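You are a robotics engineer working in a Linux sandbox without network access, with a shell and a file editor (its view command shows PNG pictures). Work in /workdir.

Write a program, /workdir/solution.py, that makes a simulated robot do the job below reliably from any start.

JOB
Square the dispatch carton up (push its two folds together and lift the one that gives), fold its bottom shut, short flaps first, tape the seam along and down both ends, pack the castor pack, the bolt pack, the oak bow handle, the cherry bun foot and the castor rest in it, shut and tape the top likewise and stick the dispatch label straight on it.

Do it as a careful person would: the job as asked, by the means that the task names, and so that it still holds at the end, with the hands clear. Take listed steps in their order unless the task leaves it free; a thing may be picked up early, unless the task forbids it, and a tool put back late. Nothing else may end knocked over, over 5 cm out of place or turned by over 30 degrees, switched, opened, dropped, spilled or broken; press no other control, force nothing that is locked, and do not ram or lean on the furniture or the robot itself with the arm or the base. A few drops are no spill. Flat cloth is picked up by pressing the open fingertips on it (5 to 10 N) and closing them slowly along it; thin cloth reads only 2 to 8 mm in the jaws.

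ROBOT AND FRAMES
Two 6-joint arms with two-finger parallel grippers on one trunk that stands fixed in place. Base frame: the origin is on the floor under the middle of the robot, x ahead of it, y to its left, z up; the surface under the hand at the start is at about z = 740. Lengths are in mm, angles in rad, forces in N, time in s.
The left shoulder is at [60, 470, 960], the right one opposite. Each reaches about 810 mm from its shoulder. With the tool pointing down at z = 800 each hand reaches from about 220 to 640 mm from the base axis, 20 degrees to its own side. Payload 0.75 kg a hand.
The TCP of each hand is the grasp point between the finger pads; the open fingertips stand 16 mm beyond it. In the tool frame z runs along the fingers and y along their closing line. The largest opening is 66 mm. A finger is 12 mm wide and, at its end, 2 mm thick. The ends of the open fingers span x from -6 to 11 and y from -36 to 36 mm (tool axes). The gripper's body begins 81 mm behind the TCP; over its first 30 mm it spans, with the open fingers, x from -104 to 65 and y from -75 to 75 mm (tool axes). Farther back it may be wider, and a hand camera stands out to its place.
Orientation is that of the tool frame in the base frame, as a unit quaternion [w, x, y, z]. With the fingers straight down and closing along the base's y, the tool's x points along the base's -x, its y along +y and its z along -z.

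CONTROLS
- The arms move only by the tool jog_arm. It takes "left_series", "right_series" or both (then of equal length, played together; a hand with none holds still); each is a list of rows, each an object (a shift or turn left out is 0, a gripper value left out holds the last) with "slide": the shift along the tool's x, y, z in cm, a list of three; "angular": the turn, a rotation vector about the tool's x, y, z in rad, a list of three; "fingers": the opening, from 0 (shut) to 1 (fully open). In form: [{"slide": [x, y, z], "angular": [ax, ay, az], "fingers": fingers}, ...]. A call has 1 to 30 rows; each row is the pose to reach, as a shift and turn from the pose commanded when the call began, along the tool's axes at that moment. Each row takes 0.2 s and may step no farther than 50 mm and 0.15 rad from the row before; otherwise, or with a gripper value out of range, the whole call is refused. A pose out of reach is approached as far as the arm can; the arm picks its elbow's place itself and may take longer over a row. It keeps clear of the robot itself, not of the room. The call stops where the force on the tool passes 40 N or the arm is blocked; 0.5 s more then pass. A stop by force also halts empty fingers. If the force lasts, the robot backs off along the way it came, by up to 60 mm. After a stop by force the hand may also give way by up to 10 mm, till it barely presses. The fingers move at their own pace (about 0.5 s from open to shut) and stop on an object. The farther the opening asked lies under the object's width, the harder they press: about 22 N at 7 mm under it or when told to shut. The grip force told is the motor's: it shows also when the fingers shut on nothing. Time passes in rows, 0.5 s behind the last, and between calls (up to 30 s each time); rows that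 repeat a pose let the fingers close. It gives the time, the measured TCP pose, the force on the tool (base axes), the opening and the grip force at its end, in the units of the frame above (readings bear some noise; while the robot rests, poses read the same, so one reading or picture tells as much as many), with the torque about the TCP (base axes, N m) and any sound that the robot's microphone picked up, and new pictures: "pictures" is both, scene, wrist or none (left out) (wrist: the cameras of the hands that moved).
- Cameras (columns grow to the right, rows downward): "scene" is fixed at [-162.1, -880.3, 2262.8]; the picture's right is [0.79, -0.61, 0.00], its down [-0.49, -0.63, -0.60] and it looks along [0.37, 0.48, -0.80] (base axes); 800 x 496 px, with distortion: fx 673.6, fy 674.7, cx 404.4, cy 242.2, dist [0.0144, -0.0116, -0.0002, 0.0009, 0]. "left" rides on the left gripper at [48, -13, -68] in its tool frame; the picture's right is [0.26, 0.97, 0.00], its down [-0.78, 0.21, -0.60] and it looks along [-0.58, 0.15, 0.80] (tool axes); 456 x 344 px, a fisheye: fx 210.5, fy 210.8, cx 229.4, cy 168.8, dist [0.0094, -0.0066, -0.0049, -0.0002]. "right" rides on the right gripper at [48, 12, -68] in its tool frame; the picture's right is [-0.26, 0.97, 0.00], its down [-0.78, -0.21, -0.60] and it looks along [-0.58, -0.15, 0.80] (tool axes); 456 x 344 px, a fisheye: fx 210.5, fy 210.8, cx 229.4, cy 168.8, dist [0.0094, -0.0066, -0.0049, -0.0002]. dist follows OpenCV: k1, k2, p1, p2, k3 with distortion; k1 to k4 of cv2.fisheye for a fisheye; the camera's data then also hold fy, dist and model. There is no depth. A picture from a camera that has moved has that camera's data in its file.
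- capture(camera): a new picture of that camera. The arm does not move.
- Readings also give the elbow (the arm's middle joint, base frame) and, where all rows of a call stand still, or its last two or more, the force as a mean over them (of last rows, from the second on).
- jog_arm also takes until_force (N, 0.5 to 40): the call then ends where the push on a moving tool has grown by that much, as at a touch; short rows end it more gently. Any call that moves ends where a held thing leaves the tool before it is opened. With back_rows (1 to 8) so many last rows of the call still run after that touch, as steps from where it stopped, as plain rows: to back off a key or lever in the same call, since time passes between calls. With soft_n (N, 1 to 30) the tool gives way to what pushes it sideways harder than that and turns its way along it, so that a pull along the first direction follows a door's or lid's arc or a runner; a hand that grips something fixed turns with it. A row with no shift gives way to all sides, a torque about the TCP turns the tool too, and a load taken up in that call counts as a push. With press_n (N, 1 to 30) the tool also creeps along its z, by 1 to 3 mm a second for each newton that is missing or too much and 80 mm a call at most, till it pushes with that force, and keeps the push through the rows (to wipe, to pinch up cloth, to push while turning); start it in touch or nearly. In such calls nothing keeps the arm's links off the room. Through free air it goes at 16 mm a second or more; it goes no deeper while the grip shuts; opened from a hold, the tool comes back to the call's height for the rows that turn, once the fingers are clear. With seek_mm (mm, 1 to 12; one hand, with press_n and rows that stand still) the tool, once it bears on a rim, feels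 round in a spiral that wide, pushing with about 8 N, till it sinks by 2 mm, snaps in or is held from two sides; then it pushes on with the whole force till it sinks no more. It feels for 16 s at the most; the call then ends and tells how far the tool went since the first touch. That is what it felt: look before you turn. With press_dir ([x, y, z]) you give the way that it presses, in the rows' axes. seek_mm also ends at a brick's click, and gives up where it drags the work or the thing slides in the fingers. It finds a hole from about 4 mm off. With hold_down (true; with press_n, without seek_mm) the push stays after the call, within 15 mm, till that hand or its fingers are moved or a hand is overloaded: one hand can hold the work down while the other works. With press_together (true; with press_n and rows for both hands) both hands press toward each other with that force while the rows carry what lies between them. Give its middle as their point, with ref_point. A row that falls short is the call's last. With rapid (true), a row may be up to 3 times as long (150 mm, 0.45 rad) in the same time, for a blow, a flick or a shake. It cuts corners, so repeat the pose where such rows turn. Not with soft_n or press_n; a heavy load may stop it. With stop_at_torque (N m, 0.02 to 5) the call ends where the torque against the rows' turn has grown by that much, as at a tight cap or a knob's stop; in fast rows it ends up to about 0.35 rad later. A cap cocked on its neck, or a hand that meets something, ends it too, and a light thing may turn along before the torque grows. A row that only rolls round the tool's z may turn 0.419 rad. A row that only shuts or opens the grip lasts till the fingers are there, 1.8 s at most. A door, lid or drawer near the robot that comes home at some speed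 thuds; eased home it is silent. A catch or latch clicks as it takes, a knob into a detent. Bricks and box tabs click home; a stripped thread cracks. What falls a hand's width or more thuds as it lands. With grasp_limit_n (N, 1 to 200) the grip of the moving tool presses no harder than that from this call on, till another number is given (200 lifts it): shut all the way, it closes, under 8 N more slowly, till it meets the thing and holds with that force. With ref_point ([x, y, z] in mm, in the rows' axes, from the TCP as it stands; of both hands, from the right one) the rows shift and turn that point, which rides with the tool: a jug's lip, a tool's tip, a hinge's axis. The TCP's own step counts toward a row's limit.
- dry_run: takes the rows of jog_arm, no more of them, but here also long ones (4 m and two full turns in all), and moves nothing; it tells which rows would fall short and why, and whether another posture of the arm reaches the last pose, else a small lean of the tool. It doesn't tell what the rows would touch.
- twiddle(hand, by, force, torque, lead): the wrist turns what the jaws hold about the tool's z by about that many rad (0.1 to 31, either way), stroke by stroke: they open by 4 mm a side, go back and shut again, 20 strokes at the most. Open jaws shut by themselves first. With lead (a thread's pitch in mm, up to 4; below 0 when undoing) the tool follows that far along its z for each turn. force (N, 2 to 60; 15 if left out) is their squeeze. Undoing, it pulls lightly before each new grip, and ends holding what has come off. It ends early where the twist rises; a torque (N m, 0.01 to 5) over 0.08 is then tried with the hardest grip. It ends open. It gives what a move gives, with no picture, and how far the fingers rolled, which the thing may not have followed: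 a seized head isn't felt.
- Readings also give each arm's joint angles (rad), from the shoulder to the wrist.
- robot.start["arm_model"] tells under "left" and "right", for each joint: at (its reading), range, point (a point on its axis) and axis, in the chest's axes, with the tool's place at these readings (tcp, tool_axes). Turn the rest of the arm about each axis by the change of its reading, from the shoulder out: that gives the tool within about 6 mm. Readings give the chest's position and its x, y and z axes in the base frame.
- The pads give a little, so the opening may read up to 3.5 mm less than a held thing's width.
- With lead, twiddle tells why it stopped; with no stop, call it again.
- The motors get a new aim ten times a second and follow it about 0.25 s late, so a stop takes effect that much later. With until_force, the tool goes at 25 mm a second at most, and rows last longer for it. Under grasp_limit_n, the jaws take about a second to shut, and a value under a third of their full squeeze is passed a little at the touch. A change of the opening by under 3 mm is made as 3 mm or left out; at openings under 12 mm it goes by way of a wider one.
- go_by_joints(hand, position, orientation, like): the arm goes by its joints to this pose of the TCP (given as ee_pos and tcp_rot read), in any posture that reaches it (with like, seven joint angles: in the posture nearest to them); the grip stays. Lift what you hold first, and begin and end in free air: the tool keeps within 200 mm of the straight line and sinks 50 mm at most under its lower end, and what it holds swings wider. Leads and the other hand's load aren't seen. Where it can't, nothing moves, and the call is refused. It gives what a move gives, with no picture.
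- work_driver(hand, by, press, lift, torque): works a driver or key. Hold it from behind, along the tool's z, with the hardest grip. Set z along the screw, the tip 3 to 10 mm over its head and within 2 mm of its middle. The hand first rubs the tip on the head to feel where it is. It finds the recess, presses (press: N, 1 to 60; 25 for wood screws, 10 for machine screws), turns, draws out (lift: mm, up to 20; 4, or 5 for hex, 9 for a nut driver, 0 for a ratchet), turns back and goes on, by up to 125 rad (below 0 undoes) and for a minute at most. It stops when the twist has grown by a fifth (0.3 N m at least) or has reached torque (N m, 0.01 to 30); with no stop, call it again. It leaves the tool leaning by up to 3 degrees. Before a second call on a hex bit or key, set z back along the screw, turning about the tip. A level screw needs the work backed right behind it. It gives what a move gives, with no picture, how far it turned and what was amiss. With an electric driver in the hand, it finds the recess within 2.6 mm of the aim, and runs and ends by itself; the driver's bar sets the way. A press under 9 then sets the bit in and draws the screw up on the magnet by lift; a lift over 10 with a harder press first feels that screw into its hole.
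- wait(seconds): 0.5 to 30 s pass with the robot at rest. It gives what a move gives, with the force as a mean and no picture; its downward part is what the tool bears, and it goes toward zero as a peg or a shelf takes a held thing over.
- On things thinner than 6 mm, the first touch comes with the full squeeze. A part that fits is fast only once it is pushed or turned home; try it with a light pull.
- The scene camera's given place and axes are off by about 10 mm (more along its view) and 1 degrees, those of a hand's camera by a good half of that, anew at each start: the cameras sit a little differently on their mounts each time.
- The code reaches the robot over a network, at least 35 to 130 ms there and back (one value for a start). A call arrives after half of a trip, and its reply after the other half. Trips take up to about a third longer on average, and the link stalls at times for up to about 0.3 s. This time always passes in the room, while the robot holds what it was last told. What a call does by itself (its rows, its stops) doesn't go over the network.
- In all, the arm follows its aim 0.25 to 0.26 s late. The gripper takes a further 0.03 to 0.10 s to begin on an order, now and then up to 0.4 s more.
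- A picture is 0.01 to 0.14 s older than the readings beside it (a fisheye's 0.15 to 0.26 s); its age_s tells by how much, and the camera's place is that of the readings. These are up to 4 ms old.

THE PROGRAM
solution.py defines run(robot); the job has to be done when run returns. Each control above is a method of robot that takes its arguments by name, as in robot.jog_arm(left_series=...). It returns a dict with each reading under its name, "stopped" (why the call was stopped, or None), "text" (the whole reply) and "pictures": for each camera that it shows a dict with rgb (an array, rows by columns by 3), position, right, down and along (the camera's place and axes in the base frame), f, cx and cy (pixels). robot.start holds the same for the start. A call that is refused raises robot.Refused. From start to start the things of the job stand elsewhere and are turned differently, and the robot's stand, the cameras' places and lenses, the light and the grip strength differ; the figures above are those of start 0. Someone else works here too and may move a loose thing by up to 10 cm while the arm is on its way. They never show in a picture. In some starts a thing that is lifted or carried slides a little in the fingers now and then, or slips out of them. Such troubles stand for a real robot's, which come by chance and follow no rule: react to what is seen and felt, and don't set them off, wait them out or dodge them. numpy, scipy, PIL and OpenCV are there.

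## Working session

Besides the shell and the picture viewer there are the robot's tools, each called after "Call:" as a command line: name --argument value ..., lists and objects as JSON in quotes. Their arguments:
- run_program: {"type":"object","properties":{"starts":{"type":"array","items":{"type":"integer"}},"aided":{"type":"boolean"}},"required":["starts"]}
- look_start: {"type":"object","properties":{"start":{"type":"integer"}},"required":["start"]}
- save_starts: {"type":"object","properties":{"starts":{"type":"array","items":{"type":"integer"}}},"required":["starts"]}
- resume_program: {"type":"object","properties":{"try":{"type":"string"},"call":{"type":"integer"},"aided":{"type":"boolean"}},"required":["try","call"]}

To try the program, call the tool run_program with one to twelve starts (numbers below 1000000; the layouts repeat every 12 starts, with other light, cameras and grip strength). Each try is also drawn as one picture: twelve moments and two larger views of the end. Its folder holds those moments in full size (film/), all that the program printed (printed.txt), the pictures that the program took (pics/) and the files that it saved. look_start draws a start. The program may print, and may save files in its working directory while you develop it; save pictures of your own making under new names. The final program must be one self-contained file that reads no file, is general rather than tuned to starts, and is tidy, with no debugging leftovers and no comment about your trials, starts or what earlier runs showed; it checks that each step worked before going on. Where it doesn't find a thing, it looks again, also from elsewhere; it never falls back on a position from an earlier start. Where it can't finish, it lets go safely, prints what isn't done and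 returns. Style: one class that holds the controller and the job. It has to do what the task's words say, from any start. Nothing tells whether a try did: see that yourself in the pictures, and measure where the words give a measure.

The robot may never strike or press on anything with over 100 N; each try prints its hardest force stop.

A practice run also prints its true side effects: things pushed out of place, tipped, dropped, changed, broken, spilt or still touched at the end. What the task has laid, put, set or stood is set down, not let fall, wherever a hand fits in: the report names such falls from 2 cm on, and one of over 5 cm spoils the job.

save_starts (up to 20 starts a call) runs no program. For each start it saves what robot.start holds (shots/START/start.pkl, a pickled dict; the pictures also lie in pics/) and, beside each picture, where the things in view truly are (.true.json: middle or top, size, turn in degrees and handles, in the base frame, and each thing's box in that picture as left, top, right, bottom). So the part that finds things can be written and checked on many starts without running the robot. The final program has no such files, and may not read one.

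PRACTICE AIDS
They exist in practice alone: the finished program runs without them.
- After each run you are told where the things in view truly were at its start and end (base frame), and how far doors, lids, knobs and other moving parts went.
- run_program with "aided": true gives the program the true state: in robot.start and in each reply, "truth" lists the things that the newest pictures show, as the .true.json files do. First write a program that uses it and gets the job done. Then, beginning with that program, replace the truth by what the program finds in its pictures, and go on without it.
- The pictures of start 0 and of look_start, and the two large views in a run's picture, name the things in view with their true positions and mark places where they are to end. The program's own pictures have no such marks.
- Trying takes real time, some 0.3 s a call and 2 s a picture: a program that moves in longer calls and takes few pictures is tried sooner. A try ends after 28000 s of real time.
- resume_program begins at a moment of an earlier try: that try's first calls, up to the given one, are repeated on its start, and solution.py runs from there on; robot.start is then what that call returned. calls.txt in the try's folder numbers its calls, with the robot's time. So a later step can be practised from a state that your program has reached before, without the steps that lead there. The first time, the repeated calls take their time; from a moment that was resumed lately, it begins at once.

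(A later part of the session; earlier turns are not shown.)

Call:
run_program --starts '[96,97,98,99,100,101,102,103,104,105,106,107]'

```text
start 96: the program ran to its end; ended at 772 s after 402 calls; force stops 0; side effects: none; picture: runs/109_start96/film.png
truly, at the start (base frame, mm): castor pack middle [459.0, 400.0, 757.0], turned 156.0 degrees; dispatch carton inside top [429.0, 69.0, 828.0], turned -105.0 degrees; bolt pack middle [565.0, 266.0, 755.0], turned -123.0 degrees; oak bow handle middle [423.0, 285.0, 755.0], turned 104.0 degrees; cherry bun foot middle [670.0, 282.0, 759.0], turned -176.0 degrees; castor rest middle [324.0, 363.0, 749.0], turned -139.0 degrees; dispatch label middle [462.0, -498.0, 815.0], turned -86.0 degrees; dispatch carton back bottom flap middle [336.0, -82.0, 752.0], turned to 0.0 degrees (shut 90.0, open 0.0); dispatch carton right bottom flap middle [331.0, -116.0, 745.0], turned to -0.0 degrees (shut 90.0, open 0.0); dispatch carton front bottom flap middle [382.0, 82.0, 742.0], turned to 0.0 degrees (shut 90.0, open 0.0); dispatch carton back wall middle [427.0, -107.0, 752.0], turned to 178.0 degrees (shut 90.0, open 0.0); dispatch carton left bottom flap middle [395.0, 115.0, 749.0], turned to 0.0 degrees (shut 90.0, open 0.0); dispatch carton right wall middle [417.0, -141.0, 745.0], turned to 2.0 degrees (shut 90.0, open 0.0); dispatch carton left wall middle [481.0, 91.0, 749.0], turned to 2.0 degrees (shut 90.0, open 0.0); dispatch carton back top flap middle [517.0, -132.0, 752.0], turned to 0.0 degrees (shut 90.0, open 0.0); dispatch carton right top flap middle [504.0, -165.0, 745.0], turned to -0.0 degrees (shut 90.0, open 0.0)
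truly, at the end (base frame, mm): dispatch carton middle [473.0, 12.0, 792.0], turned -45.0 degrees; dispatch label middle [378.0, -76.0, 845.0], turned 45.0 degrees; dispatch carton back top flap middle [383.0, -83.0, 843.0], turned to 90.2 degrees (shut 90.0, open 0.0); dispatch carton left top flap middle [358.0, 6.0, 839.0], turned to 89.9 degrees (shut 90.0, open 0.0); dispatch carton front top flap middle [443.0, -19.0, 843.0], turned to 90.2 degrees (shut 90.0, open 0.0); dispatch carton right top flap middle [468.0, -107.0, 839.0], turned to 89.9 degrees (shut 90.0, open 0.0); dispatch carton back wall middle [352.0, -113.0, 792.0], turned to 91.1 degrees (shut 90.0, open 0.0); dispatch carton left wall middle [327.0, 36.0, 792.0], turned to 88.9 degrees (shut 90.0, open 0.0); dispatch carton right wall middle [499.0, -137.0, 792.0], turned to 88.9 degrees (shut 90.0, open 0.0); red tape gun middle [535.0, -304.0, 769.0], turned 1.0 degrees; label feeder middle [489.0, -496.0, 777.0], turned -86.0 degrees
truly, parts that move: dispatch carton back bottom flap turns from 90 (shut) to 0 (open) degrees: 0 at the start, -1.5 to 90.3 on the way, 90 at the end; dispatch carton right bottom flap turns from 90 (shut) to 0 (open) degrees: -0 at the start, -0 to 147.3 on the way, 89.7 at the end; dispatch carton front bottom flap turns from 90 (shut) to 0 (open) degrees: 0 at the start, -1.5 to 90.3 on the way, 90 at the end; dispatch carton back wall turns from 90 (shut) to 0 (open) degrees: 178 at the start, 45 to 178 on the way, 91.1 at the end; dispatch carton left bottom flap turns from 90 (shut) to 0 (open) degrees: 0 at the start, 0 to 147.6 on the way, 89.7 at the end; dispatch carton right wall turns from 90 (shut) to 0 (open) degrees: 2 at the start, 2 to 135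 on the way, 88.9 at the end; dispatch carton left wall turns from 90 (shut) to 0 (open) degrees: 2 at the start, 2 to 135 on the way, 88.9 at the end; dispatch carton back top flap turns from 90 (shut) to 0 (open) degrees: 0 at the start, -2 to 90.3 on the way, 90.2 at the end
The carton is packed, taped and labelled.

start 97: the program ran to its end; ended at 809 s after 413 calls; force stops 0; side effects: none; picture: runs/109_start97/film.png
truly, at the start (base frame, mm): dispatch carton middle [424.0, 24.0, 742.0], turned -74.0 degrees; castor pack middle [605.0, 327.0, 757.0], turned 137.0 degrees; dispatch carton inside top [381.0, 11.0, 828.0], turned -74.0 degrees; bolt pack middle [493.0, 248.0, 755.0], turned 21.0 degrees; oak bow handle middle [442.0, 413.0, 755.0], turned 50.0 degrees; cherry bun foot middle [310.0, 375.0, 759.0], turned -11.0 degrees; castor rest middle [387.0, 275.0, 749.0], turned 28.0 degrees; dispatch label middle [418.0, -533.0, 815.0], turned -76.0 degrees; dispatch carton left bottom flap middle [328.0, 32.0, 749.0], turned to 0.0 degrees (shut 90.0, open 0.0); dispatch carton front bottom flap middle [334.0, -3.0, 742.0], turned to 0.0 degrees (shut 90.0, open 0.0); dispatch carton back bottom flap middle [382.0, -165.0, 752.0], turned to 0.0 degrees (shut 90.0, open 0.0); dispatch carton left wall middle [414.0, 58.0, 749.0], turned to 2.0 degrees (shut 90.0, open 0.0); dispatch carton right bottom flap middle [396.0, -198.0, 745.0], turned to -0.0 degrees (shut 90.0, open 0.0); dispatch carton back wall middle [472.0, -139.0, 752.0], turned to 178.0 degrees (shut 90.0, open 0.0); dispatch carton left top flap middle [500.0, 83.0, 749.0], turned to 0.0 degrees (shut 90.0, open 0.0); dispatch carton front top flap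 middle [514.0, 51.0, 742.0], turned to 0.0 degrees (shut 90.0, open 0.0)
truly, at the end (base frame, mm): dispatch label middle [374.0, -76.0, 845.0], turned 45.0 degrees; dispatch carton back top flap middle [377.0, -79.0, 843.0], turned to 90.2 degrees (shut 90.0, open 0.0); dispatch carton front top flap middle [440.0, -18.0, 843.0], turned to 90.2 degrees (shut 90.0, open 0.0); dispatch carton left top flap middle [353.0, 7.0, 839.0], turned to 89.9 degrees (shut 90.0, open 0.0); dispatch carton right top flap middle [464.0, -104.0, 839.0], turned to 89.9 degrees (shut 90.0, open 0.0); dispatch carton back wall middle [347.0, -109.0, 792.0], turned to 89.8 degrees (shut 90.0, open 0.0); dispatch carton left wall middle [323.0, 38.0, 792.0], turned to 90.2 degrees (shut 90.0, open 0.0); dispatch carton right wall middle [494.0, -135.0, 792.0], turned to 90.2 degrees (shut 90.0, open 0.0); red tape gun middle [481.0, -341.0, 769.0], turned 0.0 degrees; label feeder middle [445.0, -526.0, 777.0], turned -76.0 degrees
truly, parts that move: dispatch carton left bottom flap turns from 90 (shut) to 0 (open) degrees: 0 at the start, 0 to 147.8 on the way, 89.7 at the end; dispatch carton front bottom flap turns from 90 (shut) to 0 (open) degrees: 0 at the start, 0 to 90.3 on the way, 90 at the end; dispatch carton back bottom flap turns from 90 (shut) to 0 (open) degrees: 0 at the start, 0 to 90.3 on the way, 90 at the end; dispatch carton left wall turns from 90 (shut) to 0 (open) degrees: 2 at the start, 2 to 135 on the way, 90.2 at the end; dispatch carton right bottom flap turns from 90 (shut) to 0 (open) degrees: -0 at the start, -0 to 147.1 on the way, 89.7 at the end; dispatch carton back wall turns from 90 (shut) to 0 (open) degrees: 178 at the start, 45 to 178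 on the way, 89.8 at the end; dispatch carton left top flap turns from 90 (shut) to 0 (open) degrees: 0 at the start, 0 to 147.1 on the way, 89.9 at the end; dispatch carton front top flap turns from 90 (shut) to 0 (open) degrees: 0 at the start, 0 to 90.3 on the way, 90.2 at the end
Setback at 430 s: a move ended early: stopped in row 6 (left hand): the held thing left the tool; the commanded pose is now the measured one.
The carton is packed, taped and labelled.

start 98: the program ran to its end; ended at 782 s after 393 calls; force stops 0; side effects: none; picture: runs/109_start98/film.png
truly, at the start (base frame, mm): dispatch carton middle [503.0, 18.0, 742.0], turned -106.0 degrees; castor pack middle [547.0, 270.0, 757.0], turned 11.0 degrees; dispatch carton inside top [460.0, 31.0, 828.0], turned -106.0 degrees; bolt pack middle [555.0, 387.0, 755.0], turned 56.0 degrees; oak bow handle middle [427.0, 295.0, 755.0], turned -97.0 degrees; cherry bun foot middle [360.0, 216.0, 759.0], turned -51.0 degrees; castor rest middle [354.0, 338.0, 749.0], turned 138.0 degrees; dispatch label middle [678.0, -512.0, 815.0], turned -82.0 degrees; dispatch carton back bottom flap middle [365.0, -118.0, 752.0], turned to 0.0 degrees (shut 90.0, open 0.0); dispatch carton front bottom flap middle [413.0, 45.0, 742.0], turned to 0.0 degrees (shut 90.0, open 0.0); dispatch carton back wall middle [455.0, -145.0, 752.0], turned to 178.0 degrees (shut 90.0, open 0.0); dispatch carton left bottom flap middle [426.0, 77.0, 749.0], turned to 0.0 degrees (shut 90.0, open 0.0); dispatch carton left wall middle [513.0, 52.0, 749.0], turned to 2.0 degrees (shut 90.0, open 0.0); dispatch carton back top flap middle [545.0, -171.0, 752.0], turned to 0.0 degrees (shut 90.0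, open 0.0); dispatch carton front top flap middle [593.0, -8.0, 742.0], turned to 0.0 degrees (shut 90.0, open 0.0); dispatch carton left top flap middle [599.0, 27.0, 749.0], turned to 0.0 degrees (shut 90.0, open 0.0)
truly, at the end (base frame, mm): dispatch carton middle [472.0, 8.0, 792.0], turned -45.0 degrees; dispatch label middle [380.0, -84.0, 845.0], turned 45.0 degrees; dispatch carton back top flap middle [380.0, -85.0, 843.0], turned to 90.2 degrees (shut 90.0, open 0.0); dispatch carton left top flap middle [356.0, 3.0, 839.0], turned to 89.9 degrees (shut 90.0, open 0.0); dispatch carton front top flap middle [441.0, -22.0, 843.0], turned to 90.2 degrees (shut 90.0, open 0.0); dispatch carton right top flap middle [466.0, -110.0, 839.0], turned to 89.9 degrees (shut 90.0, open 0.0); dispatch carton back wall middle [349.0, -115.0, 792.0], turned to 90.6 degrees (shut 90.0, open 0.0); dispatch carton left wall middle [325.0, 33.0, 792.0], turned to 89.4 degrees (shut 90.0, open 0.0); dispatch carton right wall middle [496.0, -140.0, 792.0], turned to 89.4 degrees (shut 90.0, open 0.0); red tape gun middle [555.0, -337.0, 769.0], turned -7.0 degrees
truly, parts that move: dispatch carton back bottom flap turns from 90 (shut) to 0 (open) degrees: 0 at the start, 0 to 90.3 on the way, 90 at the end; dispatch carton front bottom flap turns from 90 (shut) to 0 (open) degrees: 0 at the start, -0.2 to 90.3 on the way, 90 at the end; dispatch carton back wall turns from 90 (shut) to 0 (open) degrees: 178 at the start, 45.3 to 178 on the way, 90.6 at the end; dispatch carton left bottom flap turns from 90 (shut) to 0 (open) degrees: 0 at the start, 0 to 147.3 on the way, 89.7 at the end; dispatch carton left wall turns from 90 (shut) to 0 (open) degrees: 2 at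 the start, 2 to 134.7 on the way, 89.4 at the end; dispatch carton back top flap turns from 90 (shut) to 0 (open) degrees: 0 at the start, -3.3 to 90.3 on the way, 90.2 at the end; dispatch carton front top flap turns from 90 (shut) to 0 (open) degrees: 0 at the start, 0 to 90.3 on the way, 90.2 at the end; dispatch carton left top flap turns from 90 (shut) to 0 (open) degrees: 0 at the start, 0 to 147.1 on the way, 89.9 at the end
The carton is packed, taped and labelled.

start 99: the program ran to its end; ended at 129 s after 91 calls; force stops 0; side effects: none; picture: runs/109_start99/film.png
truly, at the start (base frame, mm): castor pack middle [647.0, 286.0, 757.0], turned -155.0 degrees; dispatch carton inside top [449.0, 32.0, 828.0], turned -111.0 degrees; bolt pack middle [469.0, 291.0, 755.0], turned 47.0 degrees; oak bow handle middle [533.0, 409.0, 755.0], turned 169.0 degrees; cherry bun foot middle [372.0, 220.0, 759.0], turned -95.0 degrees; castor rest middle [377.0, 318.0, 749.0], turned 26.0 degrees; dispatch label middle [580.0, -527.0, 815.0], turned -94.0 degrees; dispatch carton back bottom flap middle [342.0, -108.0, 752.0], turned to 0.0 degrees (shut 90.0, open 0.0); dispatch carton right bottom flap middle [333.0, -143.0, 745.0], turned to -0.0 degrees (shut 90.0, open 0.0); dispatch carton front bottom flap middle [403.0, 50.0, 742.0], turned to 0.0 degrees (shut 90.0, open 0.0); dispatch carton left bottom flap middle [420.0, 81.0, 749.0], turned to 0.0 degrees (shut 90.0, open 0.0); dispatch carton back wall middle [429.0, -142.0, 752.0], turned to 178.0 degrees (shut 90.0, open 0.0); dispatch carton right wall middle [416.0, -175.0, 745.0], turned to 2.0 degrees (shut 90.0, open 0.0); dispatch carton left wall middle [503.0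, 49.0, 749.0], turned to 2.0 degrees (shut 90.0, open 0.0); dispatch carton back top flap middle [517.0, -176.0, 752.0], turned to 0.0 degrees (shut 90.0, open 0.0); dispatch carton right top flap middle [500.0, -208.0, 745.0], turned to -0.0 degrees (shut 90.0, open 0.0)
truly, at the end (base frame, mm): castor pack middle [647.0, 286.0, 757.0], turned -155.0 degrees; dispatch carton inside top [520.0, 136.0, 828.0], turned -121.0 degrees; bolt pack middle [469.0, 291.0, 755.0], turned 47.0 degrees; oak bow handle middle [533.0, 409.0, 755.0], turned 169.0 degrees; cherry bun foot middle [372.0, 220.0, 759.0], turned -95.0 degrees; castor rest middle [377.0, 318.0, 749.0], turned 26.0 degrees; dispatch label middle [580.0, -527.0, 815.0], turned -94.0 degrees; dispatch carton left bottom flap middle [500.0, 189.0, 749.0], turned to 0.0 degrees (shut 90.0, open 0.0); dispatch carton front bottom flap middle [478.0, 161.0, 742.0], turned to 0.1 degrees (shut 90.0, open 0.0); dispatch carton right wall middle [452.0, -63.0, 745.0], turned to 2.0 degrees (shut 90.0, open 0.0); dispatch carton back wall middle [471.0, -32.0, 752.0], turned to 178.0 degrees (shut 90.0, open 0.0); dispatch carton right top flap middle [530.0, -109.0, 745.0], turned to -0.0 degrees (shut 90.0, open 0.0); dispatch carton back top flap middle [551.0, -81.0, 752.0], turned to 0.0 degrees (shut 90.0, open 0.0); dispatch carton left wall middle [577.0, 143.0, 749.0], turned to 2.0 degrees (shut 90.0, open 0.0); dispatch carton back bottom flap middle [390.0, 16.0, 752.0], turned to 0.0 degrees (shut 90.0, open 0.0); dispatch carton right bottom flap middle [376.0, -16.0, 745.0], turned to -0.0 degrees (shut 90.0, open 0.0)
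truly, parts that move: dispatch carton back bottom flap turns from 90 (shut) to 0 (open) degrees: 0 at the start, 0 to 0 on the way, 0 at the end; dispatch carton right bottom flap turns from 90 (shut) to 0 (open) degrees: -0 at the start, -0 to -0 on the way, -0 at the end; dispatch carton front bottom flap turns from 90 (shut) to 0 (open) degrees: 0 at the start, 0 to 0.1 on the way, 0.1 at the end; dispatch carton left bottom flap turns from 90 (shut) to 0 (open) degrees: 0 at the start, 0 to 0 on the way, 0 at the end; dispatch carton back wall turns from 90 (shut) to 0 (open) degrees: 178 at the start, 178 to 178 on the way, 178 at the end; dispatch carton right wall turns from 90 (shut) to 0 (open) degrees: 2 at the start, 2 to 2 on the way, 2 at the end; dispatch carton left wall turns from 90 (shut) to 0 (open) degrees: 2 at the start, 2 to 2 on the way, 2 at the end; dispatch carton back top flap turns from 90 (shut) to 0 (open) degrees: 0 at the start, 0 to 0 on the way, 0 at the end
Setback at 42 s: the left fingertip did not come down on the table.
Setback at 60 s: the left fingertip did not come down on the table.
Setback at 78 s: the left fingertip did not come down on the table.
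Setback at 97 s: the left fingertip did not come down on the table.
Setback at 113 s: the left arm cannot turn far enough at [589. 210. 758.].
Not done: stopped because the carton did not stay square; still to do: square the carton up, fold its bottom shut, tape the bottom, stand it upright, pack it, fold its top shut, tape the top, label it.

start 100: the program ran to its end; ended at 794 s after 406 calls; force stops 0; side effects: none; picture: runs/109_start100/film.png
truly, at the start (base frame, mm): dispatch carton middle [408.0, 36.0, 742.0], turned -96.0 degrees; castor pack middle [517.0, 269.0, 757.0], turned 110.0 degrees; dispatch carton inside top [363.0, 40.0, 828.0], turned -96.0 degrees; bolt pack middle [626.0, 336.0, 755.0], turned -111.0 degrees; oak bow handle middle [408.0, 375.0, 755.0], turned 41.0 degrees; cherry bun foot middle [358.0, 230.0, 759.0], turned 155.0 degrees; castor rest middle [265.0, 303.0, 749.0], turned -136.0 degrees; dispatch label middle [411.0, -520.0, 815.0], turned -85.0 degrees; dispatch carton back bottom flap middle [297.0, -123.0, 752.0], turned to 0.0 degrees (shut 90.0, open 0.0); dispatch carton front bottom flap middle [314.0, 46.0, 742.0], turned to 0.0 degrees (shut 90.0, open 0.0); dispatch carton left bottom flap middle [322.0, 80.0, 749.0], turned to 0.0 degrees (shut 90.0, open 0.0); dispatch carton back wall middle [390.0, -133.0, 752.0], turned to 178.0 degrees (shut 90.0, open 0.0); dispatch carton left wall middle [411.0, 71.0, 749.0], turned to 2.0 degrees (shut 90.0, open 0.0); dispatch carton back top flap middle [483.0, -143.0, 752.0], turned to 0.0 degrees (shut 90.0, open 0.0); dispatch carton front top flap middle [501.0, 26.0, 742.0], turned to 0.0 degrees (shut 90.0, open 0.0); dispatch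 carton left top flap middle [501.0, 61.0, 749.0], turned to 0.0 degrees (shut 90.0, open 0.0)
truly, at the end (base frame, mm): dispatch label middle [379.0, -71.0, 845.0], turned 45.0 degrees; dispatch carton back top flap middle [384.0, -73.0, 843.0], turned to 90.2 degrees (shut 90.0, open 0.0); dispatch carton left top flap middle [360.0, 12.0, 839.0], turned to 89.9 degrees (shut 90.0, open 0.0); dispatch carton front top flap middle [447.0, -13.0, 843.0], turned to 90.2 degrees (shut 90.0, open 0.0); dispatch carton right top flap middle [472.0, -98.0, 839.0], turned to 89.9 degrees (shut 90.0, open 0.0); dispatch carton back wall middle [353.0, -104.0, 792.0], turned to 89.4 degrees (shut 90.0, open 0.0); dispatch carton left wall middle [329.0, 43.0, 792.0], turned to 90.6 degrees (shut 90.0, open 0.0); dispatch carton right wall middle [502.0, -129.0, 792.0], turned to 90.6 degrees (shut 90.0, open 0.0); red tape gun middle [425.0, -353.0, 769.0], turned -2.0 degrees; leaflet middle [736.0, -101.0, 873.0], turned -89.0 degrees; label feeder middle [437.0, -517.0, 777.0], turned -85.0 degrees
truly, parts that move: dispatch carton back bottom flap turns from 90 (shut) to 0 (open) degrees: 0 at the start, -1.5 to 90.3 on the way, 90 at the end; dispatch carton front bottom flap turns from 90 (shut) to 0 (open) degrees: 0 at the start, -1.4 to 90.3 on the way, 90 at the end; dispatch carton left bottom flap turns from 90 (shut) to 0 (open) degrees: 0 at the start, 0 to 147.5 on the way, 89.7 at the end; dispatch carton back wall turns from 90 (shut) to 0 (open) degrees: 178 at the start, 45 to 178 on the way, 89.4 at the end; dispatch carton left wall turns from 90 (shut) to 0 (open) degrees: 2 at the start, 2 to 135 on the way, 90.6 at the end; dispatch carton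 back top flap turns from 90 (shut) to 0 (open) degrees: 0 at the start, -2.4 to 90.3 on the way, 90.2 at the end; dispatch carton front top flap turns from 90 (shut) to 0 (open) degrees: 0 at the start, 0 to 90.3 on the way, 90.2 at the end; dispatch carton left top flap turns from 90 (shut) to 0 (open) degrees: 0 at the start, 0 to 147 on the way, 89.9 at the end
Setback at 496 s: the castor rest is not where it was.
The carton is packed, taped and labelled.

start 101: the program ran to its end; ended at 906 s after 477 calls; force stops 0; side effects: none; picture: runs/109_start101/film.png
truly, at the start (base frame, mm): dispatch carton middle [445.0, 53.0, 742.0], turned -93.0 degrees; castor pack middle [416.0, 231.0, 757.0], turned 28.0 degrees; dispatch carton inside top [401.0, 54.0, 828.0], turned -93.0 degrees; bolt pack middle [571.0, 262.0, 755.0], turned 15.0 degrees; oak bow handle middle [515.0, 415.0, 755.0], turned -36.0 degrees; cherry bun foot middle [646.0, 376.0, 759.0], turned -87.0 degrees; castor rest middle [375.0, 312.0, 749.0], turned -89.0 degrees; dispatch label middle [629.0, -521.0, 815.0], turned -92.0 degrees; dispatch carton back bottom flap middle [344.0, -113.0, 752.0], turned to 0.0 degrees (shut 90.0, open 0.0); dispatch carton front bottom flap middle [352.0, 57.0, 742.0], turned to 0.0 degrees (shut 90.0, open 0.0); dispatch carton left bottom flap middle [357.0, 92.0, 749.0], turned to 0.0 degrees (shut 90.0, open 0.0); dispatch carton back wall middle [438.0, -117.0, 752.0], turned to 178.0 degrees (shut 90.0, open 0.0); dispatch carton left wall middle [447.0, 88.0, 749.0], turned to 2.0 degrees (shut 90.0, open 0.0); dispatch carton back top flap middle [532.0, -121.0, 752.0], turned to 0.0 degrees (shut 90.0, open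 0.0); dispatch carton left top flap middle [537.0, 84.0, 749.0], turned to 0.0 degrees (shut 90.0, open 0.0); dispatch carton front top flap middle [539.0, 48.0, 742.0], turned to 0.0 degrees (shut 90.0, open 0.0)
truly, at the end (base frame, mm): dispatch carton middle [473.0, 9.0, 792.0], turned -44.0 degrees; dispatch label middle [383.0, -81.0, 845.0], turned 45.0 degrees; dispatch carton back top flap middle [378.0, -80.0, 843.0], turned to 90.2 degrees (shut 90.0, open 0.0); dispatch carton left top flap middle [353.0, 3.0, 839.0], turned to 89.9 degrees (shut 90.0, open 0.0); dispatch carton front top flap middle [443.0, -22.0, 843.0], turned to 90.2 degrees (shut 90.0, open 0.0); dispatch carton right top flap middle [468.0, -105.0, 839.0], turned to 89.9 degrees (shut 90.0, open 0.0); dispatch carton back wall middle [348.0, -111.0, 792.0], turned to 88.0 degrees (shut 90.0, open 0.0); dispatch carton left wall middle [323.0, 34.0, 792.0], turned to 92.0 degrees (shut 90.0, open 0.0); dispatch carton right wall middle [498.0, -136.0, 792.0], turned to 92.0 degrees (shut 90.0, open 0.0); red tape gun middle [514.0, -322.0, 769.0], turned 2.0 degrees; leaflet middle [801.0, 67.0, 873.0], turned -98.0 degrees
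truly, parts that move: dispatch carton back bottom flap turns from 90 (shut) to 0 (open) degrees: 0 at the start, -1.5 to 90.3 on the way, 90 at the end; dispatch carton front bottom flap turns from 90 (shut) to 0 (open) degrees: 0 at the start, -1.4 to 90.3 on the way, 90 at the end; dispatch carton left bottom flap turns from 90 (shut) to 0 (open) degrees: 0 at the start, 0 to 147.9 on the way, 89.7 at the end; dispatch carton back wall turns from 90 (shut) to 0 (open) degrees: 178 at the start, 45 to 178 on the way, 88 at the end; dispatch carton left wall turns from 90 (shut) to 0 (open) degrees: 2 at the start, 2 to 135 on the way, 92 at the end; dispatch carton back top flap turns from 90 (shut) to 0 (open) degrees: 0 at the start, -1.8 to 90.3 on the way, 90.2 at the end; dispatch carton left top flap turns from 90 (shut) to 0 (open) degrees: 0 at the start, 0 to 147.1 on the way, 89.9 at the end; dispatch carton front top flap turns from 90 (shut) to 0 (open) degrees: 0 at the start, 0 to 90.3 on the way, 90.2 at the end
Setback at 302 s: a move ended early: stopped in row 13 (right hand): the held thing left the tool; the commanded pose is now the measured one.
The carton is packed, taped and labelled.

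start 102: the program ran to its end; ended at 819 s after 399 calls; force stops 0; side effects: none; picture: runs/109_start102/film.png
truly, at the start (base frame, mm): castor pack middle [709.0, 243.0, 757.0], turned -111.0 degrees; dispatch carton inside top [445.0, 40.0, 828.0], turned -90.0 degrees; bolt pack middle [554.0, 308.0, 755.0], turned 55.0 degrees; oak bow handle middle [440.0, 267.0, 755.0], turned -149.0 degrees; cherry bun foot middle [407.0, 397.0, 759.0], turned -148.0 degrees; castor rest middle [327.0, 278.0, 749.0], turned -41.0 degrees; dispatch label middle [575.0, -490.0, 815.0], turned -90.0 degrees; dispatch carton left bottom flap middle [400.0, 75.0, 749.0], turned to 0.0 degrees (shut 90.0, open 0.0); dispatch carton back bottom flap middle [396.0, -130.0, 752.0], turned to 0.0 degrees (shut 90.0, open 0.0); dispatch carton front bottom flap middle [396.0, 40.0, 742.0], turned to 0.0 degrees (shut 90.0, open 0.0); dispatch carton left wall middle [490.0, 75.0, 749.0], turned to 2.0 degrees (shut 90.0, open 0.0); dispatch carton right bottom flap middle [400.0, -165.0, 745.0], turned to -0.0 degrees (shut 90.0, open 0.0); dispatch carton back wall middle [490.0, -130.0, 752.0], turned to 178.0 degrees (shut 90.0, open 0.0); dispatch carton left top flap middle [580.0, 75.0, 749.0], turned to 0.0 degrees (shut 90.0, open 0.0); dispatch carton right wall middle [490.0, -165.0, 745.0], turned to 2.0 degrees (shut 90.0, open 0.0); dispatch carton front top flap middle [584.0, 40.0, 742.0], turned to 0.0 degrees (shut 90.0, open 0.0)
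truly, at the end (base frame, mm): dispatch label middle [386.0, -85.0, 845.0], turned 45.0 degrees; dispatch carton back top flap middle [386.0, -87.0, 843.0], turned to 90.2 degrees (shut 90.0, open 0.0); dispatch carton front top flap middle [447.0, -25.0, 843.0], turned to 90.2 degrees (shut 90.0, open 0.0); dispatch carton left top flap middle [363.0, 1.0, 839.0], turned to 89.9 degrees (shut 90.0, open 0.0); dispatch carton right top flap middle [471.0, -113.0, 839.0], turned to 89.9 degrees (shut 90.0, open 0.0); dispatch carton back wall middle [355.0, -117.0, 792.0], turned to 91.0 degrees (shut 90.0, open 0.0); dispatch carton left wall middle [332.0, 32.0, 792.0], turned to 89.0 degrees (shut 90.0, open 0.0); dispatch carton right wall middle [501.0, -144.0, 792.0], turned to 89.0 degrees (shut 90.0, open 0.0); red tape gun middle [484.0, -343.0, 769.0], turned 3.0 degrees; label feeder middle [601.0, -490.0, 777.0], turned -90.0 degrees
truly, parts that move: dispatch carton left bottom flap turns from 90 (shut) to 0 (open) degrees: 0 at the start, 0 to 147.4 on the way, 89.7 at the end; dispatch carton back bottom flap turns from 90 (shut) to 0 (open) degrees: 0 at the start, 0 to 90.3 on the way, 90 at the end; dispatch carton front bottom flap turns from 90 (shut) to 0 (open) degrees: 0 at the start, -0.4 to 90.3 on the way, 90 at the end; dispatch carton left wall turns from 90 (shut) to 0 (open) degrees: 2 at the start, 2 to 135 on the way, 89 at the end; dispatch carton right bottom flap turns from 90 (shut) to 0 (open) degrees: -0 at the start, -0 to 147.1 on the way, 89.7 at the end; dispatch carton back wall turns from 90 (shut) to 0 (open) degrees: 178 at the start, 45 to 178 on the way, 91 at the end; dispatch carton left top flap turns from 90 (shut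) to 0 (open) degrees: 0 at the start, 0 to 147.1 on the way, 89.9 at the end; dispatch carton right wall turns from 90 (shut) to 0 (open) degrees: 2 at the start, 2 to 135 on the way, 89 at the end
The carton is packed, taped and labelled.

start 103: the program ran to its end; ended at 931 s after 481 calls; force stops 0; side effects: none; picture: runs/109_start103/film.png
truly, at the start (base frame, mm): dispatch carton middle [386.0, 64.0, 742.0], turned -89.0 degrees; castor pack middle [464.0, 357.0, 757.0], turned 163.0 degrees; dispatch carton inside top [342.0, 64.0, 828.0], turned -89.0 degrees; bolt pack middle [363.0, 249.0, 755.0], turned 115.0 degrees; oak bow handle middle [298.0, 413.0, 755.0], turned -171.0 degrees; cherry bun foot middle [489.0, 244.0, 759.0], turned -170.0 degrees; castor rest middle [571.0, 243.0, 749.0], turned 67.0 degrees; dispatch label middle [606.0, -395.0, 815.0], turned -95.0 degrees; dispatch carton back wall middle [389.0, -105.0, 752.0], turned to 178.0 degrees (shut 90.0, open 0.0); dispatch carton back bottom flap middle [295.0, -107.0, 752.0], turned to 0.0 degrees (shut 90.0, open 0.0); dispatch carton right wall middle [389.0, -141.0, 745.0], turned to 2.0 degrees (shut 90.0, open 0.0); dispatch carton right bottom flap middle [299.0, -142.0, 745.0], turned to -0.0 degrees (shut 90.0, open 0.0); dispatch carton back top flap middle [482.0, -104.0, 752.0], turned to 0.0 degrees (shut 90.0, open 0.0); dispatch carton front bottom flap middle [292.0, 63.0, 742.0], turned to 0.0 degrees (shut 90.0, open 0.0); dispatch carton left wall middle [386.0, 100.0, 749.0], turned to 2.0 degrees (shut 90.0, open 0.0); dispatch carton left bottom flap middle [296.0, 98.0, 749.0], turned to 0.0 degrees (shut 90.0, open 0.0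)
truly, at the end (base frame, mm): dispatch label middle [373.0, -84.0, 845.0], turned 44.0 degrees; dispatch carton back top flap middle [377.0, -85.0, 843.0], turned to 90.2 degrees (shut 90.0, open 0.0); dispatch carton left top flap middle [354.0, 4.0, 839.0], turned to 89.9 degrees (shut 90.0, open 0.0); dispatch carton front top flap middle [438.0, -23.0, 843.0], turned to 90.1 degrees (shut 90.0, open 0.0); dispatch carton right top flap middle [461.0, -111.0, 839.0], turned to 89.9 degrees (shut 90.0, open 0.0); dispatch carton back wall middle [346.0, -115.0, 792.0], turned to 91.0 degrees (shut 90.0, open 0.0); dispatch carton left wall middle [323.0, 34.0, 792.0], turned to 89.0 degrees (shut 90.0, open 0.0); dispatch carton right wall middle [492.0, -142.0, 792.0], turned to 89.0 degrees (shut 90.0, open 0.0); red tape gun middle [383.0, -315.0, 769.0], turned -5.0 degrees; label feeder middle [632.0, -397.0, 777.0], turned -95.0 degrees; leaflet middle [766.0, -96.0, 873.0], turned -89.0 degrees
truly, parts that move: dispatch carton back wall turns from 90 (shut) to 0 (open) degrees: 178 at the start, 45 to 178 on the way, 91 at the end; dispatch carton back bottom flap turns from 90 (shut) to 0 (open) degrees: 0 at the start, -1.5 to 90.3 on the way, 90 at the end; dispatch carton right wall turns from 90 (shut) to 0 (open) degrees: 2 at the start, 2 to 135 on the way, 89 at the end; dispatch carton right bottom flap turns from 90 (shut) to 0 (open) degrees: -0 at the start, -0 to 147.5 on the way, 89.7 at the end; dispatch carton back top flap turns from 90 (shut) to 0 (open) degrees: 0 at the start, -1.8 to 90.3 on the way, 90.2 at the end; dispatch carton front bottom flap turns from 90 (shut) to 0 (open) degrees: 0 at the start, -1.5 to 90.3 on the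 way, 90 at the end; dispatch carton left wall turns from 90 (shut) to 0 (open) degrees: 2 at the start, 2 to 135 on the way, 89 at the end; dispatch carton left bottom flap turns from 90 (shut) to 0 (open) degrees: 0 at the start, 0 to 148.1 on the way, 89.7 at the end
Setback at 421 s: a move ended early: stopped in row 4 (left hand): the held thing left the tool; the commanded pose is now the measured one.
Setback at 451 s: a move ended early: stopped in row 4 (left hand): the held thing left the tool; the commanded pose is now the measured one.
Setback at 482 s: a move ended early: stopped in row 8 (left hand): the held thing left the tool; the commanded pose is now the measured one.
Setback at 512 s: a move ended early: stopped in row 5 (left hand): the held thing left the tool; the commanded pose is now the measured one.
Setback at 606 s: a move ended early: stopped in row 8 (left hand): the held thing left the tool; the commanded pose is now the measured one.
Setback at 834 s: a move ended early: the arm fell short.
The carton is packed, taped and labelled.

start 104: the program ran to its end; ended at 778 s after 399 calls; force stops 0; side effects: none; picture: runs/109_start104/film.png
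truly, at the start (base frame, mm): dispatch carton middle [440.0, 41.0, 742.0], turned -77.0 degrees; castor pack middle [655.0, 288.0, 757.0], turned 87.0 degrees; dispatch carton inside top [396.0, 31.0, 828.0], turned -77.0 degrees; bolt pack middle [538.0, 231.0, 755.0], turned -165.0 degrees; oak bow handle middle [416.0, 266.0, 755.0], turned 16.0 degrees; cherry bun foot middle [507.0, 446.0, 759.0], turned 22.0 degrees; castor rest middle [401.0, 347.0, 749.0], turned -48.0 degrees; dispatch label middle [547.0, -513.0, 815.0], turned -88.0 degrees; dispatch carton left wall middle [432.0, 75.0, 749.0], turned to 2.0 degrees (shut 90.0, open 0.0); dispatch carton back bottom flap middle [387.0, -146.0, 752.0], turned to 0.0 degrees (shut 90.0, open 0.0); dispatch carton front bottom flap middle [348.0, 20.0, 742.0], turned to 0.0 degrees (shut 90.0, open 0.0); dispatch carton left top flap middle [520.0, 96.0, 749.0], turned to 0.0 degrees (shut 90.0, open 0.0); dispatch carton left bottom flap middle [344.0, 55.0, 749.0], turned to 0.0 degrees (shut 90.0, open 0.0); dispatch carton right bottom flap middle [398.0, -179.0, 745.0], turned to -0.0 degrees (shut 90.0, open 0.0); dispatch carton front top flap middle [531.0, 62.0, 742.0], turned to 0.0 degrees (shut 90.0, open 0.0); dispatch carton back wall middle [478.0, -124.0, 752.0], turned to 178.0 degrees (shut 90.0, open 0.0)
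truly, at the end (base frame, mm): dispatch label middle [372.0, -80.0, 845.0], turned 46.0 degrees; dispatch carton back top flap middle [373.0, -80.0, 843.0], turned to 90.2 degrees (shut 90.0, open 0.0); dispatch carton front top flap middle [435.0, -19.0, 843.0], turned to 90.2 degrees (shut 90.0, open 0.0); dispatch carton left top flap middle [348.0, 5.0, 839.0], turned to 89.9 degrees (shut 90.0, open 0.0); dispatch carton right top flap middle [460.0, -105.0, 839.0], turned to 89.9 degrees (shut 90.0, open 0.0); dispatch carton back wall middle [343.0, -111.0, 792.0], turned to 89.8 degrees (shut 90.0, open 0.0); dispatch carton left wall middle [318.0, 36.0, 792.0], turned to 90.2 degrees (shut 90.0, open 0.0); dispatch carton right wall middle [490.0, -136.0, 792.0], turned to 90.2 degrees (shut 90.0, open 0.0); red tape gun middle [560.0, -338.0, 769.0], turned -2.0 degrees; label feeder middle [573.0, -512.0, 777.0], turned -88.0 degrees
truly, parts that move: dispatch carton left wall turns from 90 (shut) to 0 (open) degrees: 2 at the start, 2 to 135 on the way, 90.2 at the end; dispatch carton back bottom flap turns from 90 (shut) to 0 (open) degrees: 0 at the start, 0 to 90.3 on the way, 90 at the end; dispatch carton front bottom flap turns from 90 (shut) to 0 (open) degrees: 0 at the start, -0.3 to 90.3 on the way, 90 at the end; dispatch carton left top flap turns from 90 (shut) to 0 (open) degrees: 0 at the start, 0 to 147.1 on the way, 89.9 at the end; dispatch carton left bottom flap turns from 90 (shut) to 0 (open) degrees: 0 at the start, 0 to 147.7 on the way, 89.7 at the end; dispatch carton right bottom flap turns from 90 (shut) to 0 (open) degrees: -0 at the start, -0.7 to 147.2 on the way, 89.7 at the end; dispatch carton front top flap turns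 from 90 (shut) to 0 (open) degrees: 0 at the start, 0 to 90.3 on the way, 90.2 at the end; dispatch carton back wall turns from 90 (shut) to 0 (open) degrees: 178 at the start, 45 to 178 on the way, 89.8 at the end
The carton is packed, taped and labelled.

start 105: the program ran to its end; ended at 850 s after 440 calls; force stops 0; side effects: none; picture: runs/109_start105/film.png
truly, at the start (base frame, mm): castor pack middle [703.0, 250.0, 757.0], turned 24.0 degrees; dispatch carton inside top [444.0, 72.0, 828.0], turned -92.0 degrees; bolt pack middle [426.0, 306.0, 755.0], turned 176.0 degrees; oak bow handle middle [503.0, 432.0, 755.0], turned -30.0 degrees; cherry bun foot middle [686.0, 160.0, 759.0], turned 110.0 degrees; castor rest middle [582.0, 293.0, 749.0], turned 8.0 degrees; dispatch label middle [738.0, -459.0, 815.0], turned -74.0 degrees; dispatch carton back bottom flap middle [389.0, -96.0, 752.0], turned to 0.0 degrees (shut 90.0, open 0.0); dispatch carton right bottom flap middle [392.0, -132.0, 745.0], turned to -0.0 degrees (shut 90.0, open 0.0); dispatch carton back wall middle [483.0, -99.0, 752.0], turned to 178.0 degrees (shut 90.0, open 0.0); dispatch carton front bottom flap middle [395.0, 73.0, 742.0], turned to 0.0 degrees (shut 90.0, open 0.0); dispatch carton right wall middle [482.0, -135.0, 745.0], turned to 2.0 degrees (shut 90.0, open 0.0); dispatch carton left bottom flap middle [400.0, 108.0, 749.0], turned to 0.0 degrees (shut 90.0, open 0.0); dispatch carton left wall middle [489.0, 106.0, 749.0], turned to 2.0 degrees (shut 90.0, open 0.0); dispatch carton back top flap middle [577.0, -102.0, 752.0], turned to 0.0 degrees (shut 90.0, open 0.0); dispatch carton right top flap middle [572.0, -137.0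, 745.0], turned to -0.0 degrees (shut 90.0, open 0.0)
truly, at the end (base frame, mm): dispatch label middle [386.0, -83.0, 845.0], turned 43.0 degrees; dispatch carton back top flap middle [386.0, -83.0, 843.0], turned to 90.2 degrees (shut 90.0, open 0.0); dispatch carton left top flap middle [364.0, 6.0, 839.0], turned to 89.9 degrees (shut 90.0, open 0.0); dispatch carton front top flap middle [448.0, -22.0, 843.0], turned to 90.2 degrees (shut 90.0, open 0.0); dispatch carton right top flap middle [469.0, -111.0, 839.0], turned to 89.9 degrees (shut 90.0, open 0.0); dispatch carton back wall middle [354.0, -113.0, 792.0], turned to 91.1 degrees (shut 90.0, open 0.0); dispatch carton left wall middle [334.0, 37.0, 792.0], turned to 88.9 degrees (shut 90.0, open 0.0); dispatch carton right wall middle [499.0, -143.0, 792.0], turned to 88.9 degrees (shut 90.0, open 0.0); red tape gun middle [650.0, -290.0, 769.0], turned 0.0 degrees
truly, parts that move: dispatch carton back bottom flap turns from 90 (shut) to 0 (open) degrees: 0 at the start, 0 to 90.3 on the way, 90 at the end; dispatch carton right bottom flap turns from 90 (shut) to 0 (open) degrees: -0 at the start, -0 to 147.3 on the way, 89.7 at the end; dispatch carton back wall turns from 90 (shut) to 0 (open) degrees: 178 at the start, 45 to 178 on the way, 91.1 at the end; dispatch carton front bottom flap turns from 90 (shut) to 0 (open) degrees: 0 at the start, -0.1 to 90.3 on the way, 90 at the end; dispatch carton right wall turns from 90 (shut) to 0 (open) degrees: 2 at the start, 2 to 135 on the way, 88.9 at the end; dispatch carton left bottom flap turns from 90 (shut) to 0 (open) degrees: 0 at the start, 0 to 148 on the way, 89.7 at the end; dispatch carton left wall turns from 90 (shut) to 0 (open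) degrees: 2 at the start, 2 to 135 on the way, 88.9 at the end; dispatch carton back top flap turns from 90 (shut) to 0 (open) degrees: 0 at the start, -1.5 to 90.3 on the way, 90.2 at the end
Setback at 217 s: a move ended early: stopped in row 7 (right hand): the held thing left the tool; the commanded pose is now the measured one.
The carton is packed, taped and labelled.

start 106: the program ran to its end; ended at 782 s after 394 calls; force stops 0; side effects: none; picture: runs/109_start106/film.png
truly, at the start (base frame, mm): dispatch carton middle [440.0, 40.0, 742.0], turned -90.0 degrees; castor pack middle [640.0, 226.0, 757.0], turned 125.0 degrees; dispatch carton inside top [395.0, 40.0, 828.0], turned -90.0 degrees; bolt pack middle [482.0, 369.0, 755.0], turned -172.0 degrees; oak bow handle middle [429.0, 223.0, 755.0], turned -171.0 degrees; cherry bun foot middle [325.0, 225.0, 759.0], turned -90.0 degrees; castor rest middle [356.0, 353.0, 749.0], turned -173.0 degrees; dispatch label middle [525.0, -490.0, 815.0], turned -90.0 degrees; dispatch carton back bottom flap middle [346.0, -130.0, 752.0], turned to 0.0 degrees (shut 90.0, open 0.0); dispatch carton front bottom flap middle [346.0, 40.0, 742.0], turned to 0.0 degrees (shut 90.0, open 0.0); dispatch carton left bottom flap middle [350.0, 75.0, 749.0], turned to 0.0 degrees (shut 90.0, open 0.0); dispatch carton back wall middle [440.0, -130.0, 752.0], turned to 178.0 degrees (shut 90.0, open 0.0); dispatch carton left wall middle [440.0, 75.0, 749.0], turned to 2.0 degrees (shut 90.0, open 0.0); dispatch carton back top flap middle [534.0, -130.0, 752.0], turned to 0.0 degrees (shut 90.0, open 0.0); dispatch carton front top flap middle [534.0, 40.0, 742.0], turned to 0.0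 degrees (shut 90.0, open 0.0); dispatch carton left top flap middle [530.0, 75.0, 749.0], turned to 0.0 degrees (shut 90.0, open 0.0)
truly, at the end (base frame, mm): dispatch carton middle [470.0, 15.0, 792.0], turned -45.0 degrees; dispatch label middle [378.0, -75.0, 845.0], turned 45.0 degrees; dispatch carton back top flap middle [380.0, -79.0, 843.0], turned to 90.2 degrees (shut 90.0, open 0.0); dispatch carton front top flap middle [440.0, -16.0, 843.0], turned to 90.2 degrees (shut 90.0, open 0.0); dispatch carton left top flap middle [355.0, 9.0, 839.0], turned to 89.9 degrees (shut 90.0, open 0.0); dispatch carton right top flap middle [465.0, -103.0, 839.0], turned to 89.9 degrees (shut 90.0, open 0.0); dispatch carton back wall middle [349.0, -110.0, 792.0], turned to 91.0 degrees (shut 90.0, open 0.0); dispatch carton left wall middle [324.0, 39.0, 792.0], turned to 89.0 degrees (shut 90.0, open 0.0); dispatch carton right wall middle [496.0, -134.0, 792.0], turned to 89.0 degrees (shut 90.0, open 0.0); red tape gun middle [444.0, -354.0, 769.0], turned -5.0 degrees; label feeder middle [551.0, -490.0, 777.0], turned -90.0 degrees; leaflet middle [799.0, -50.0, 873.0], turned -90.0 degrees
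truly, parts that move: dispatch carton back bottom flap turns from 90 (shut) to 0 (open) degrees: 0 at the start, -0.4 to 90.3 on the way, 90 at the end; dispatch carton front bottom flap turns from 90 (shut) to 0 (open) degrees: 0 at the start, -0.7 to 90.3 on the way, 90 at the end; dispatch carton left bottom flap turns from 90 (shut) to 0 (open) degrees: 0 at the start, 0 to 147.8 on the way, 89.7 at the end; dispatch carton back wall turns from 90 (shut) to 0 (open) degrees: 178 at the start, 45 to 178 on the way, 91 at the end; dispatch carton left wall turns from 90 (shut) to 0 (open) degrees: 2 at the start, 2 to 135 on the way, 89 at the end; dispatch carton back top flap turns from 90 (shut) to 0 (open) degrees: 0 at the start, -1.5 to 90.3 on the way, 90.2 at the end; dispatch carton front top flap turns from 90 (shut) to 0 (open) degrees: 0 at the start, 0 to 90.3 on the way, 90.2 at the end; dispatch carton left top flap turns from 90 (shut) to 0 (open) degrees: 0 at the start, 0 to 147.1 on the way, 89.9 at the end
The carton is packed, taped and labelled.

start 107: the program ran to its end; ended at 850 s after 415 calls; force stops 0; side effects: none; picture: runs/109_start107/film.png
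truly, at the start (base frame, mm): dispatch carton middle [474.0, 9.0, 742.0], turned -102.0 degrees; castor pack middle [684.0, 342.0, 757.0], turned -152.0 degrees; dispatch carton inside top [430.0, 19.0, 828.0], turned -102.0 degrees; bolt pack middle [466.0, 283.0, 755.0], turned -44.0 degrees; oak bow handle middle [673.0, 146.0, 755.0], turned -48.0 degrees; cherry bun foot middle [538.0, 418.0, 759.0], turned 165.0 degrees; castor rest middle [366.0, 281.0, 749.0], turned -48.0 degrees; dispatch label middle [444.0, -547.0, 815.0], turned -63.0 degrees; dispatch carton back bottom flap middle [347.0, -138.0, 752.0], turned to 0.0 degrees (shut 90.0, open 0.0); dispatch carton back wall middle [439.0, -157.0, 752.0], turned to 178.0 degrees (shut 90.0, open 0.0); dispatch carton front bottom flap middle [382.0, 29.0, 742.0], turned to 0.0 degrees (shut 90.0, open 0.0); dispatch carton left bottom flap middle [393.0, 62.0, 749.0], turned to 0.0 degrees (shut 90.0, open 0.0); dispatch carton back top flap middle [531.0, -176.0, 752.0], turned to 0.0 degrees (shut 90.0, open 0.0); dispatch carton left wall middle [481.0, 44.0, 749.0], turned to 2.0 degrees (shut 90.0, open 0.0); dispatch carton front top flap middle [566.0, -10.0, 742.0], turned to 0.0 degrees (shut 90.0, open 0.0); dispatch carton left top flap middle [569.0, 25.0, 749.0], turned to 0.0 degrees (shut 90.0, open 0.0)
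truly, at the end (base frame, mm): dispatch carton middle [477.0, 9.0, 792.0], turned -46.0 degrees; dispatch label middle [386.0, -79.0, 845.0], turned 44.0 degrees; dispatch carton back top flap middle [385.0, -83.0, 843.0], turned to 90.2 degrees (shut 90.0, open 0.0); dispatch carton left top flap middle [361.0, 5.0, 839.0], turned to 89.9 degrees (shut 90.0, open 0.0); dispatch carton front top flap middle [446.0, -21.0, 843.0], turned to 90.2 degrees (shut 90.0, open 0.0); dispatch carton right top flap middle [470.0, -108.0, 839.0], turned to 89.9 degrees (shut 90.0, open 0.0); dispatch carton back wall middle [354.0, -113.0, 792.0], turned to 90.7 degrees (shut 90.0, open 0.0); dispatch carton left wall middle [330.0, 36.0, 792.0], turned to 89.3 degrees (shut 90.0, open 0.0); dispatch carton right wall middle [500.0, -139.0, 792.0], turned to 89.3 degrees (shut 90.0, open 0.0); red tape gun middle [546.0, -329.0, 769.0], turned -9.0 degrees; label feeder middle [467.0, -536.0, 777.0], turned -62.0 degrees
truly, parts that move: dispatch carton back bottom flap turns from 90 (shut) to 0 (open) degrees: 0 at the start, 0 to 90.3 on the way, 90 at the end; dispatch carton back wall turns from 90 (shut) to 0 (open) degrees: 178 at the start, 45 to 178 on the way, 90.7 at the end; dispatch carton front bottom flap turns from 90 (shut) to 0 (open) degrees: 0 at the start, 0 to 90.3 on the way, 90 at the end; dispatch carton left bottom flap turns from 90 (shut) to 0 (open) degrees: 0 at the start, 0 to 147.3 on the way, 89.7 at the end; dispatch carton back top flap turns from 90 (shut) to 0 (open) degrees: 0 at the start, -1.6 to 90.3 on the way, 90.2 at the end; dispatch carton left wall turns from 90 (shut) to 0 (open) degrees: 2 at the start, 2 to 135 on the way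, 89.3 at the end; dispatch carton front top flap turns from 90 (shut) to 0 (open) degrees: 0 at the start, 0 to 90.3 on the way, 90.2 at the end; dispatch carton left top flap turns from 90 (shut) to 0 (open) degrees: 0 at the start, 0 to 147.1 on the way, 89.9 at the end
Setback at 400 s: the castor pack was not gripped properly.
The carton is packed, taped and labelled.
```

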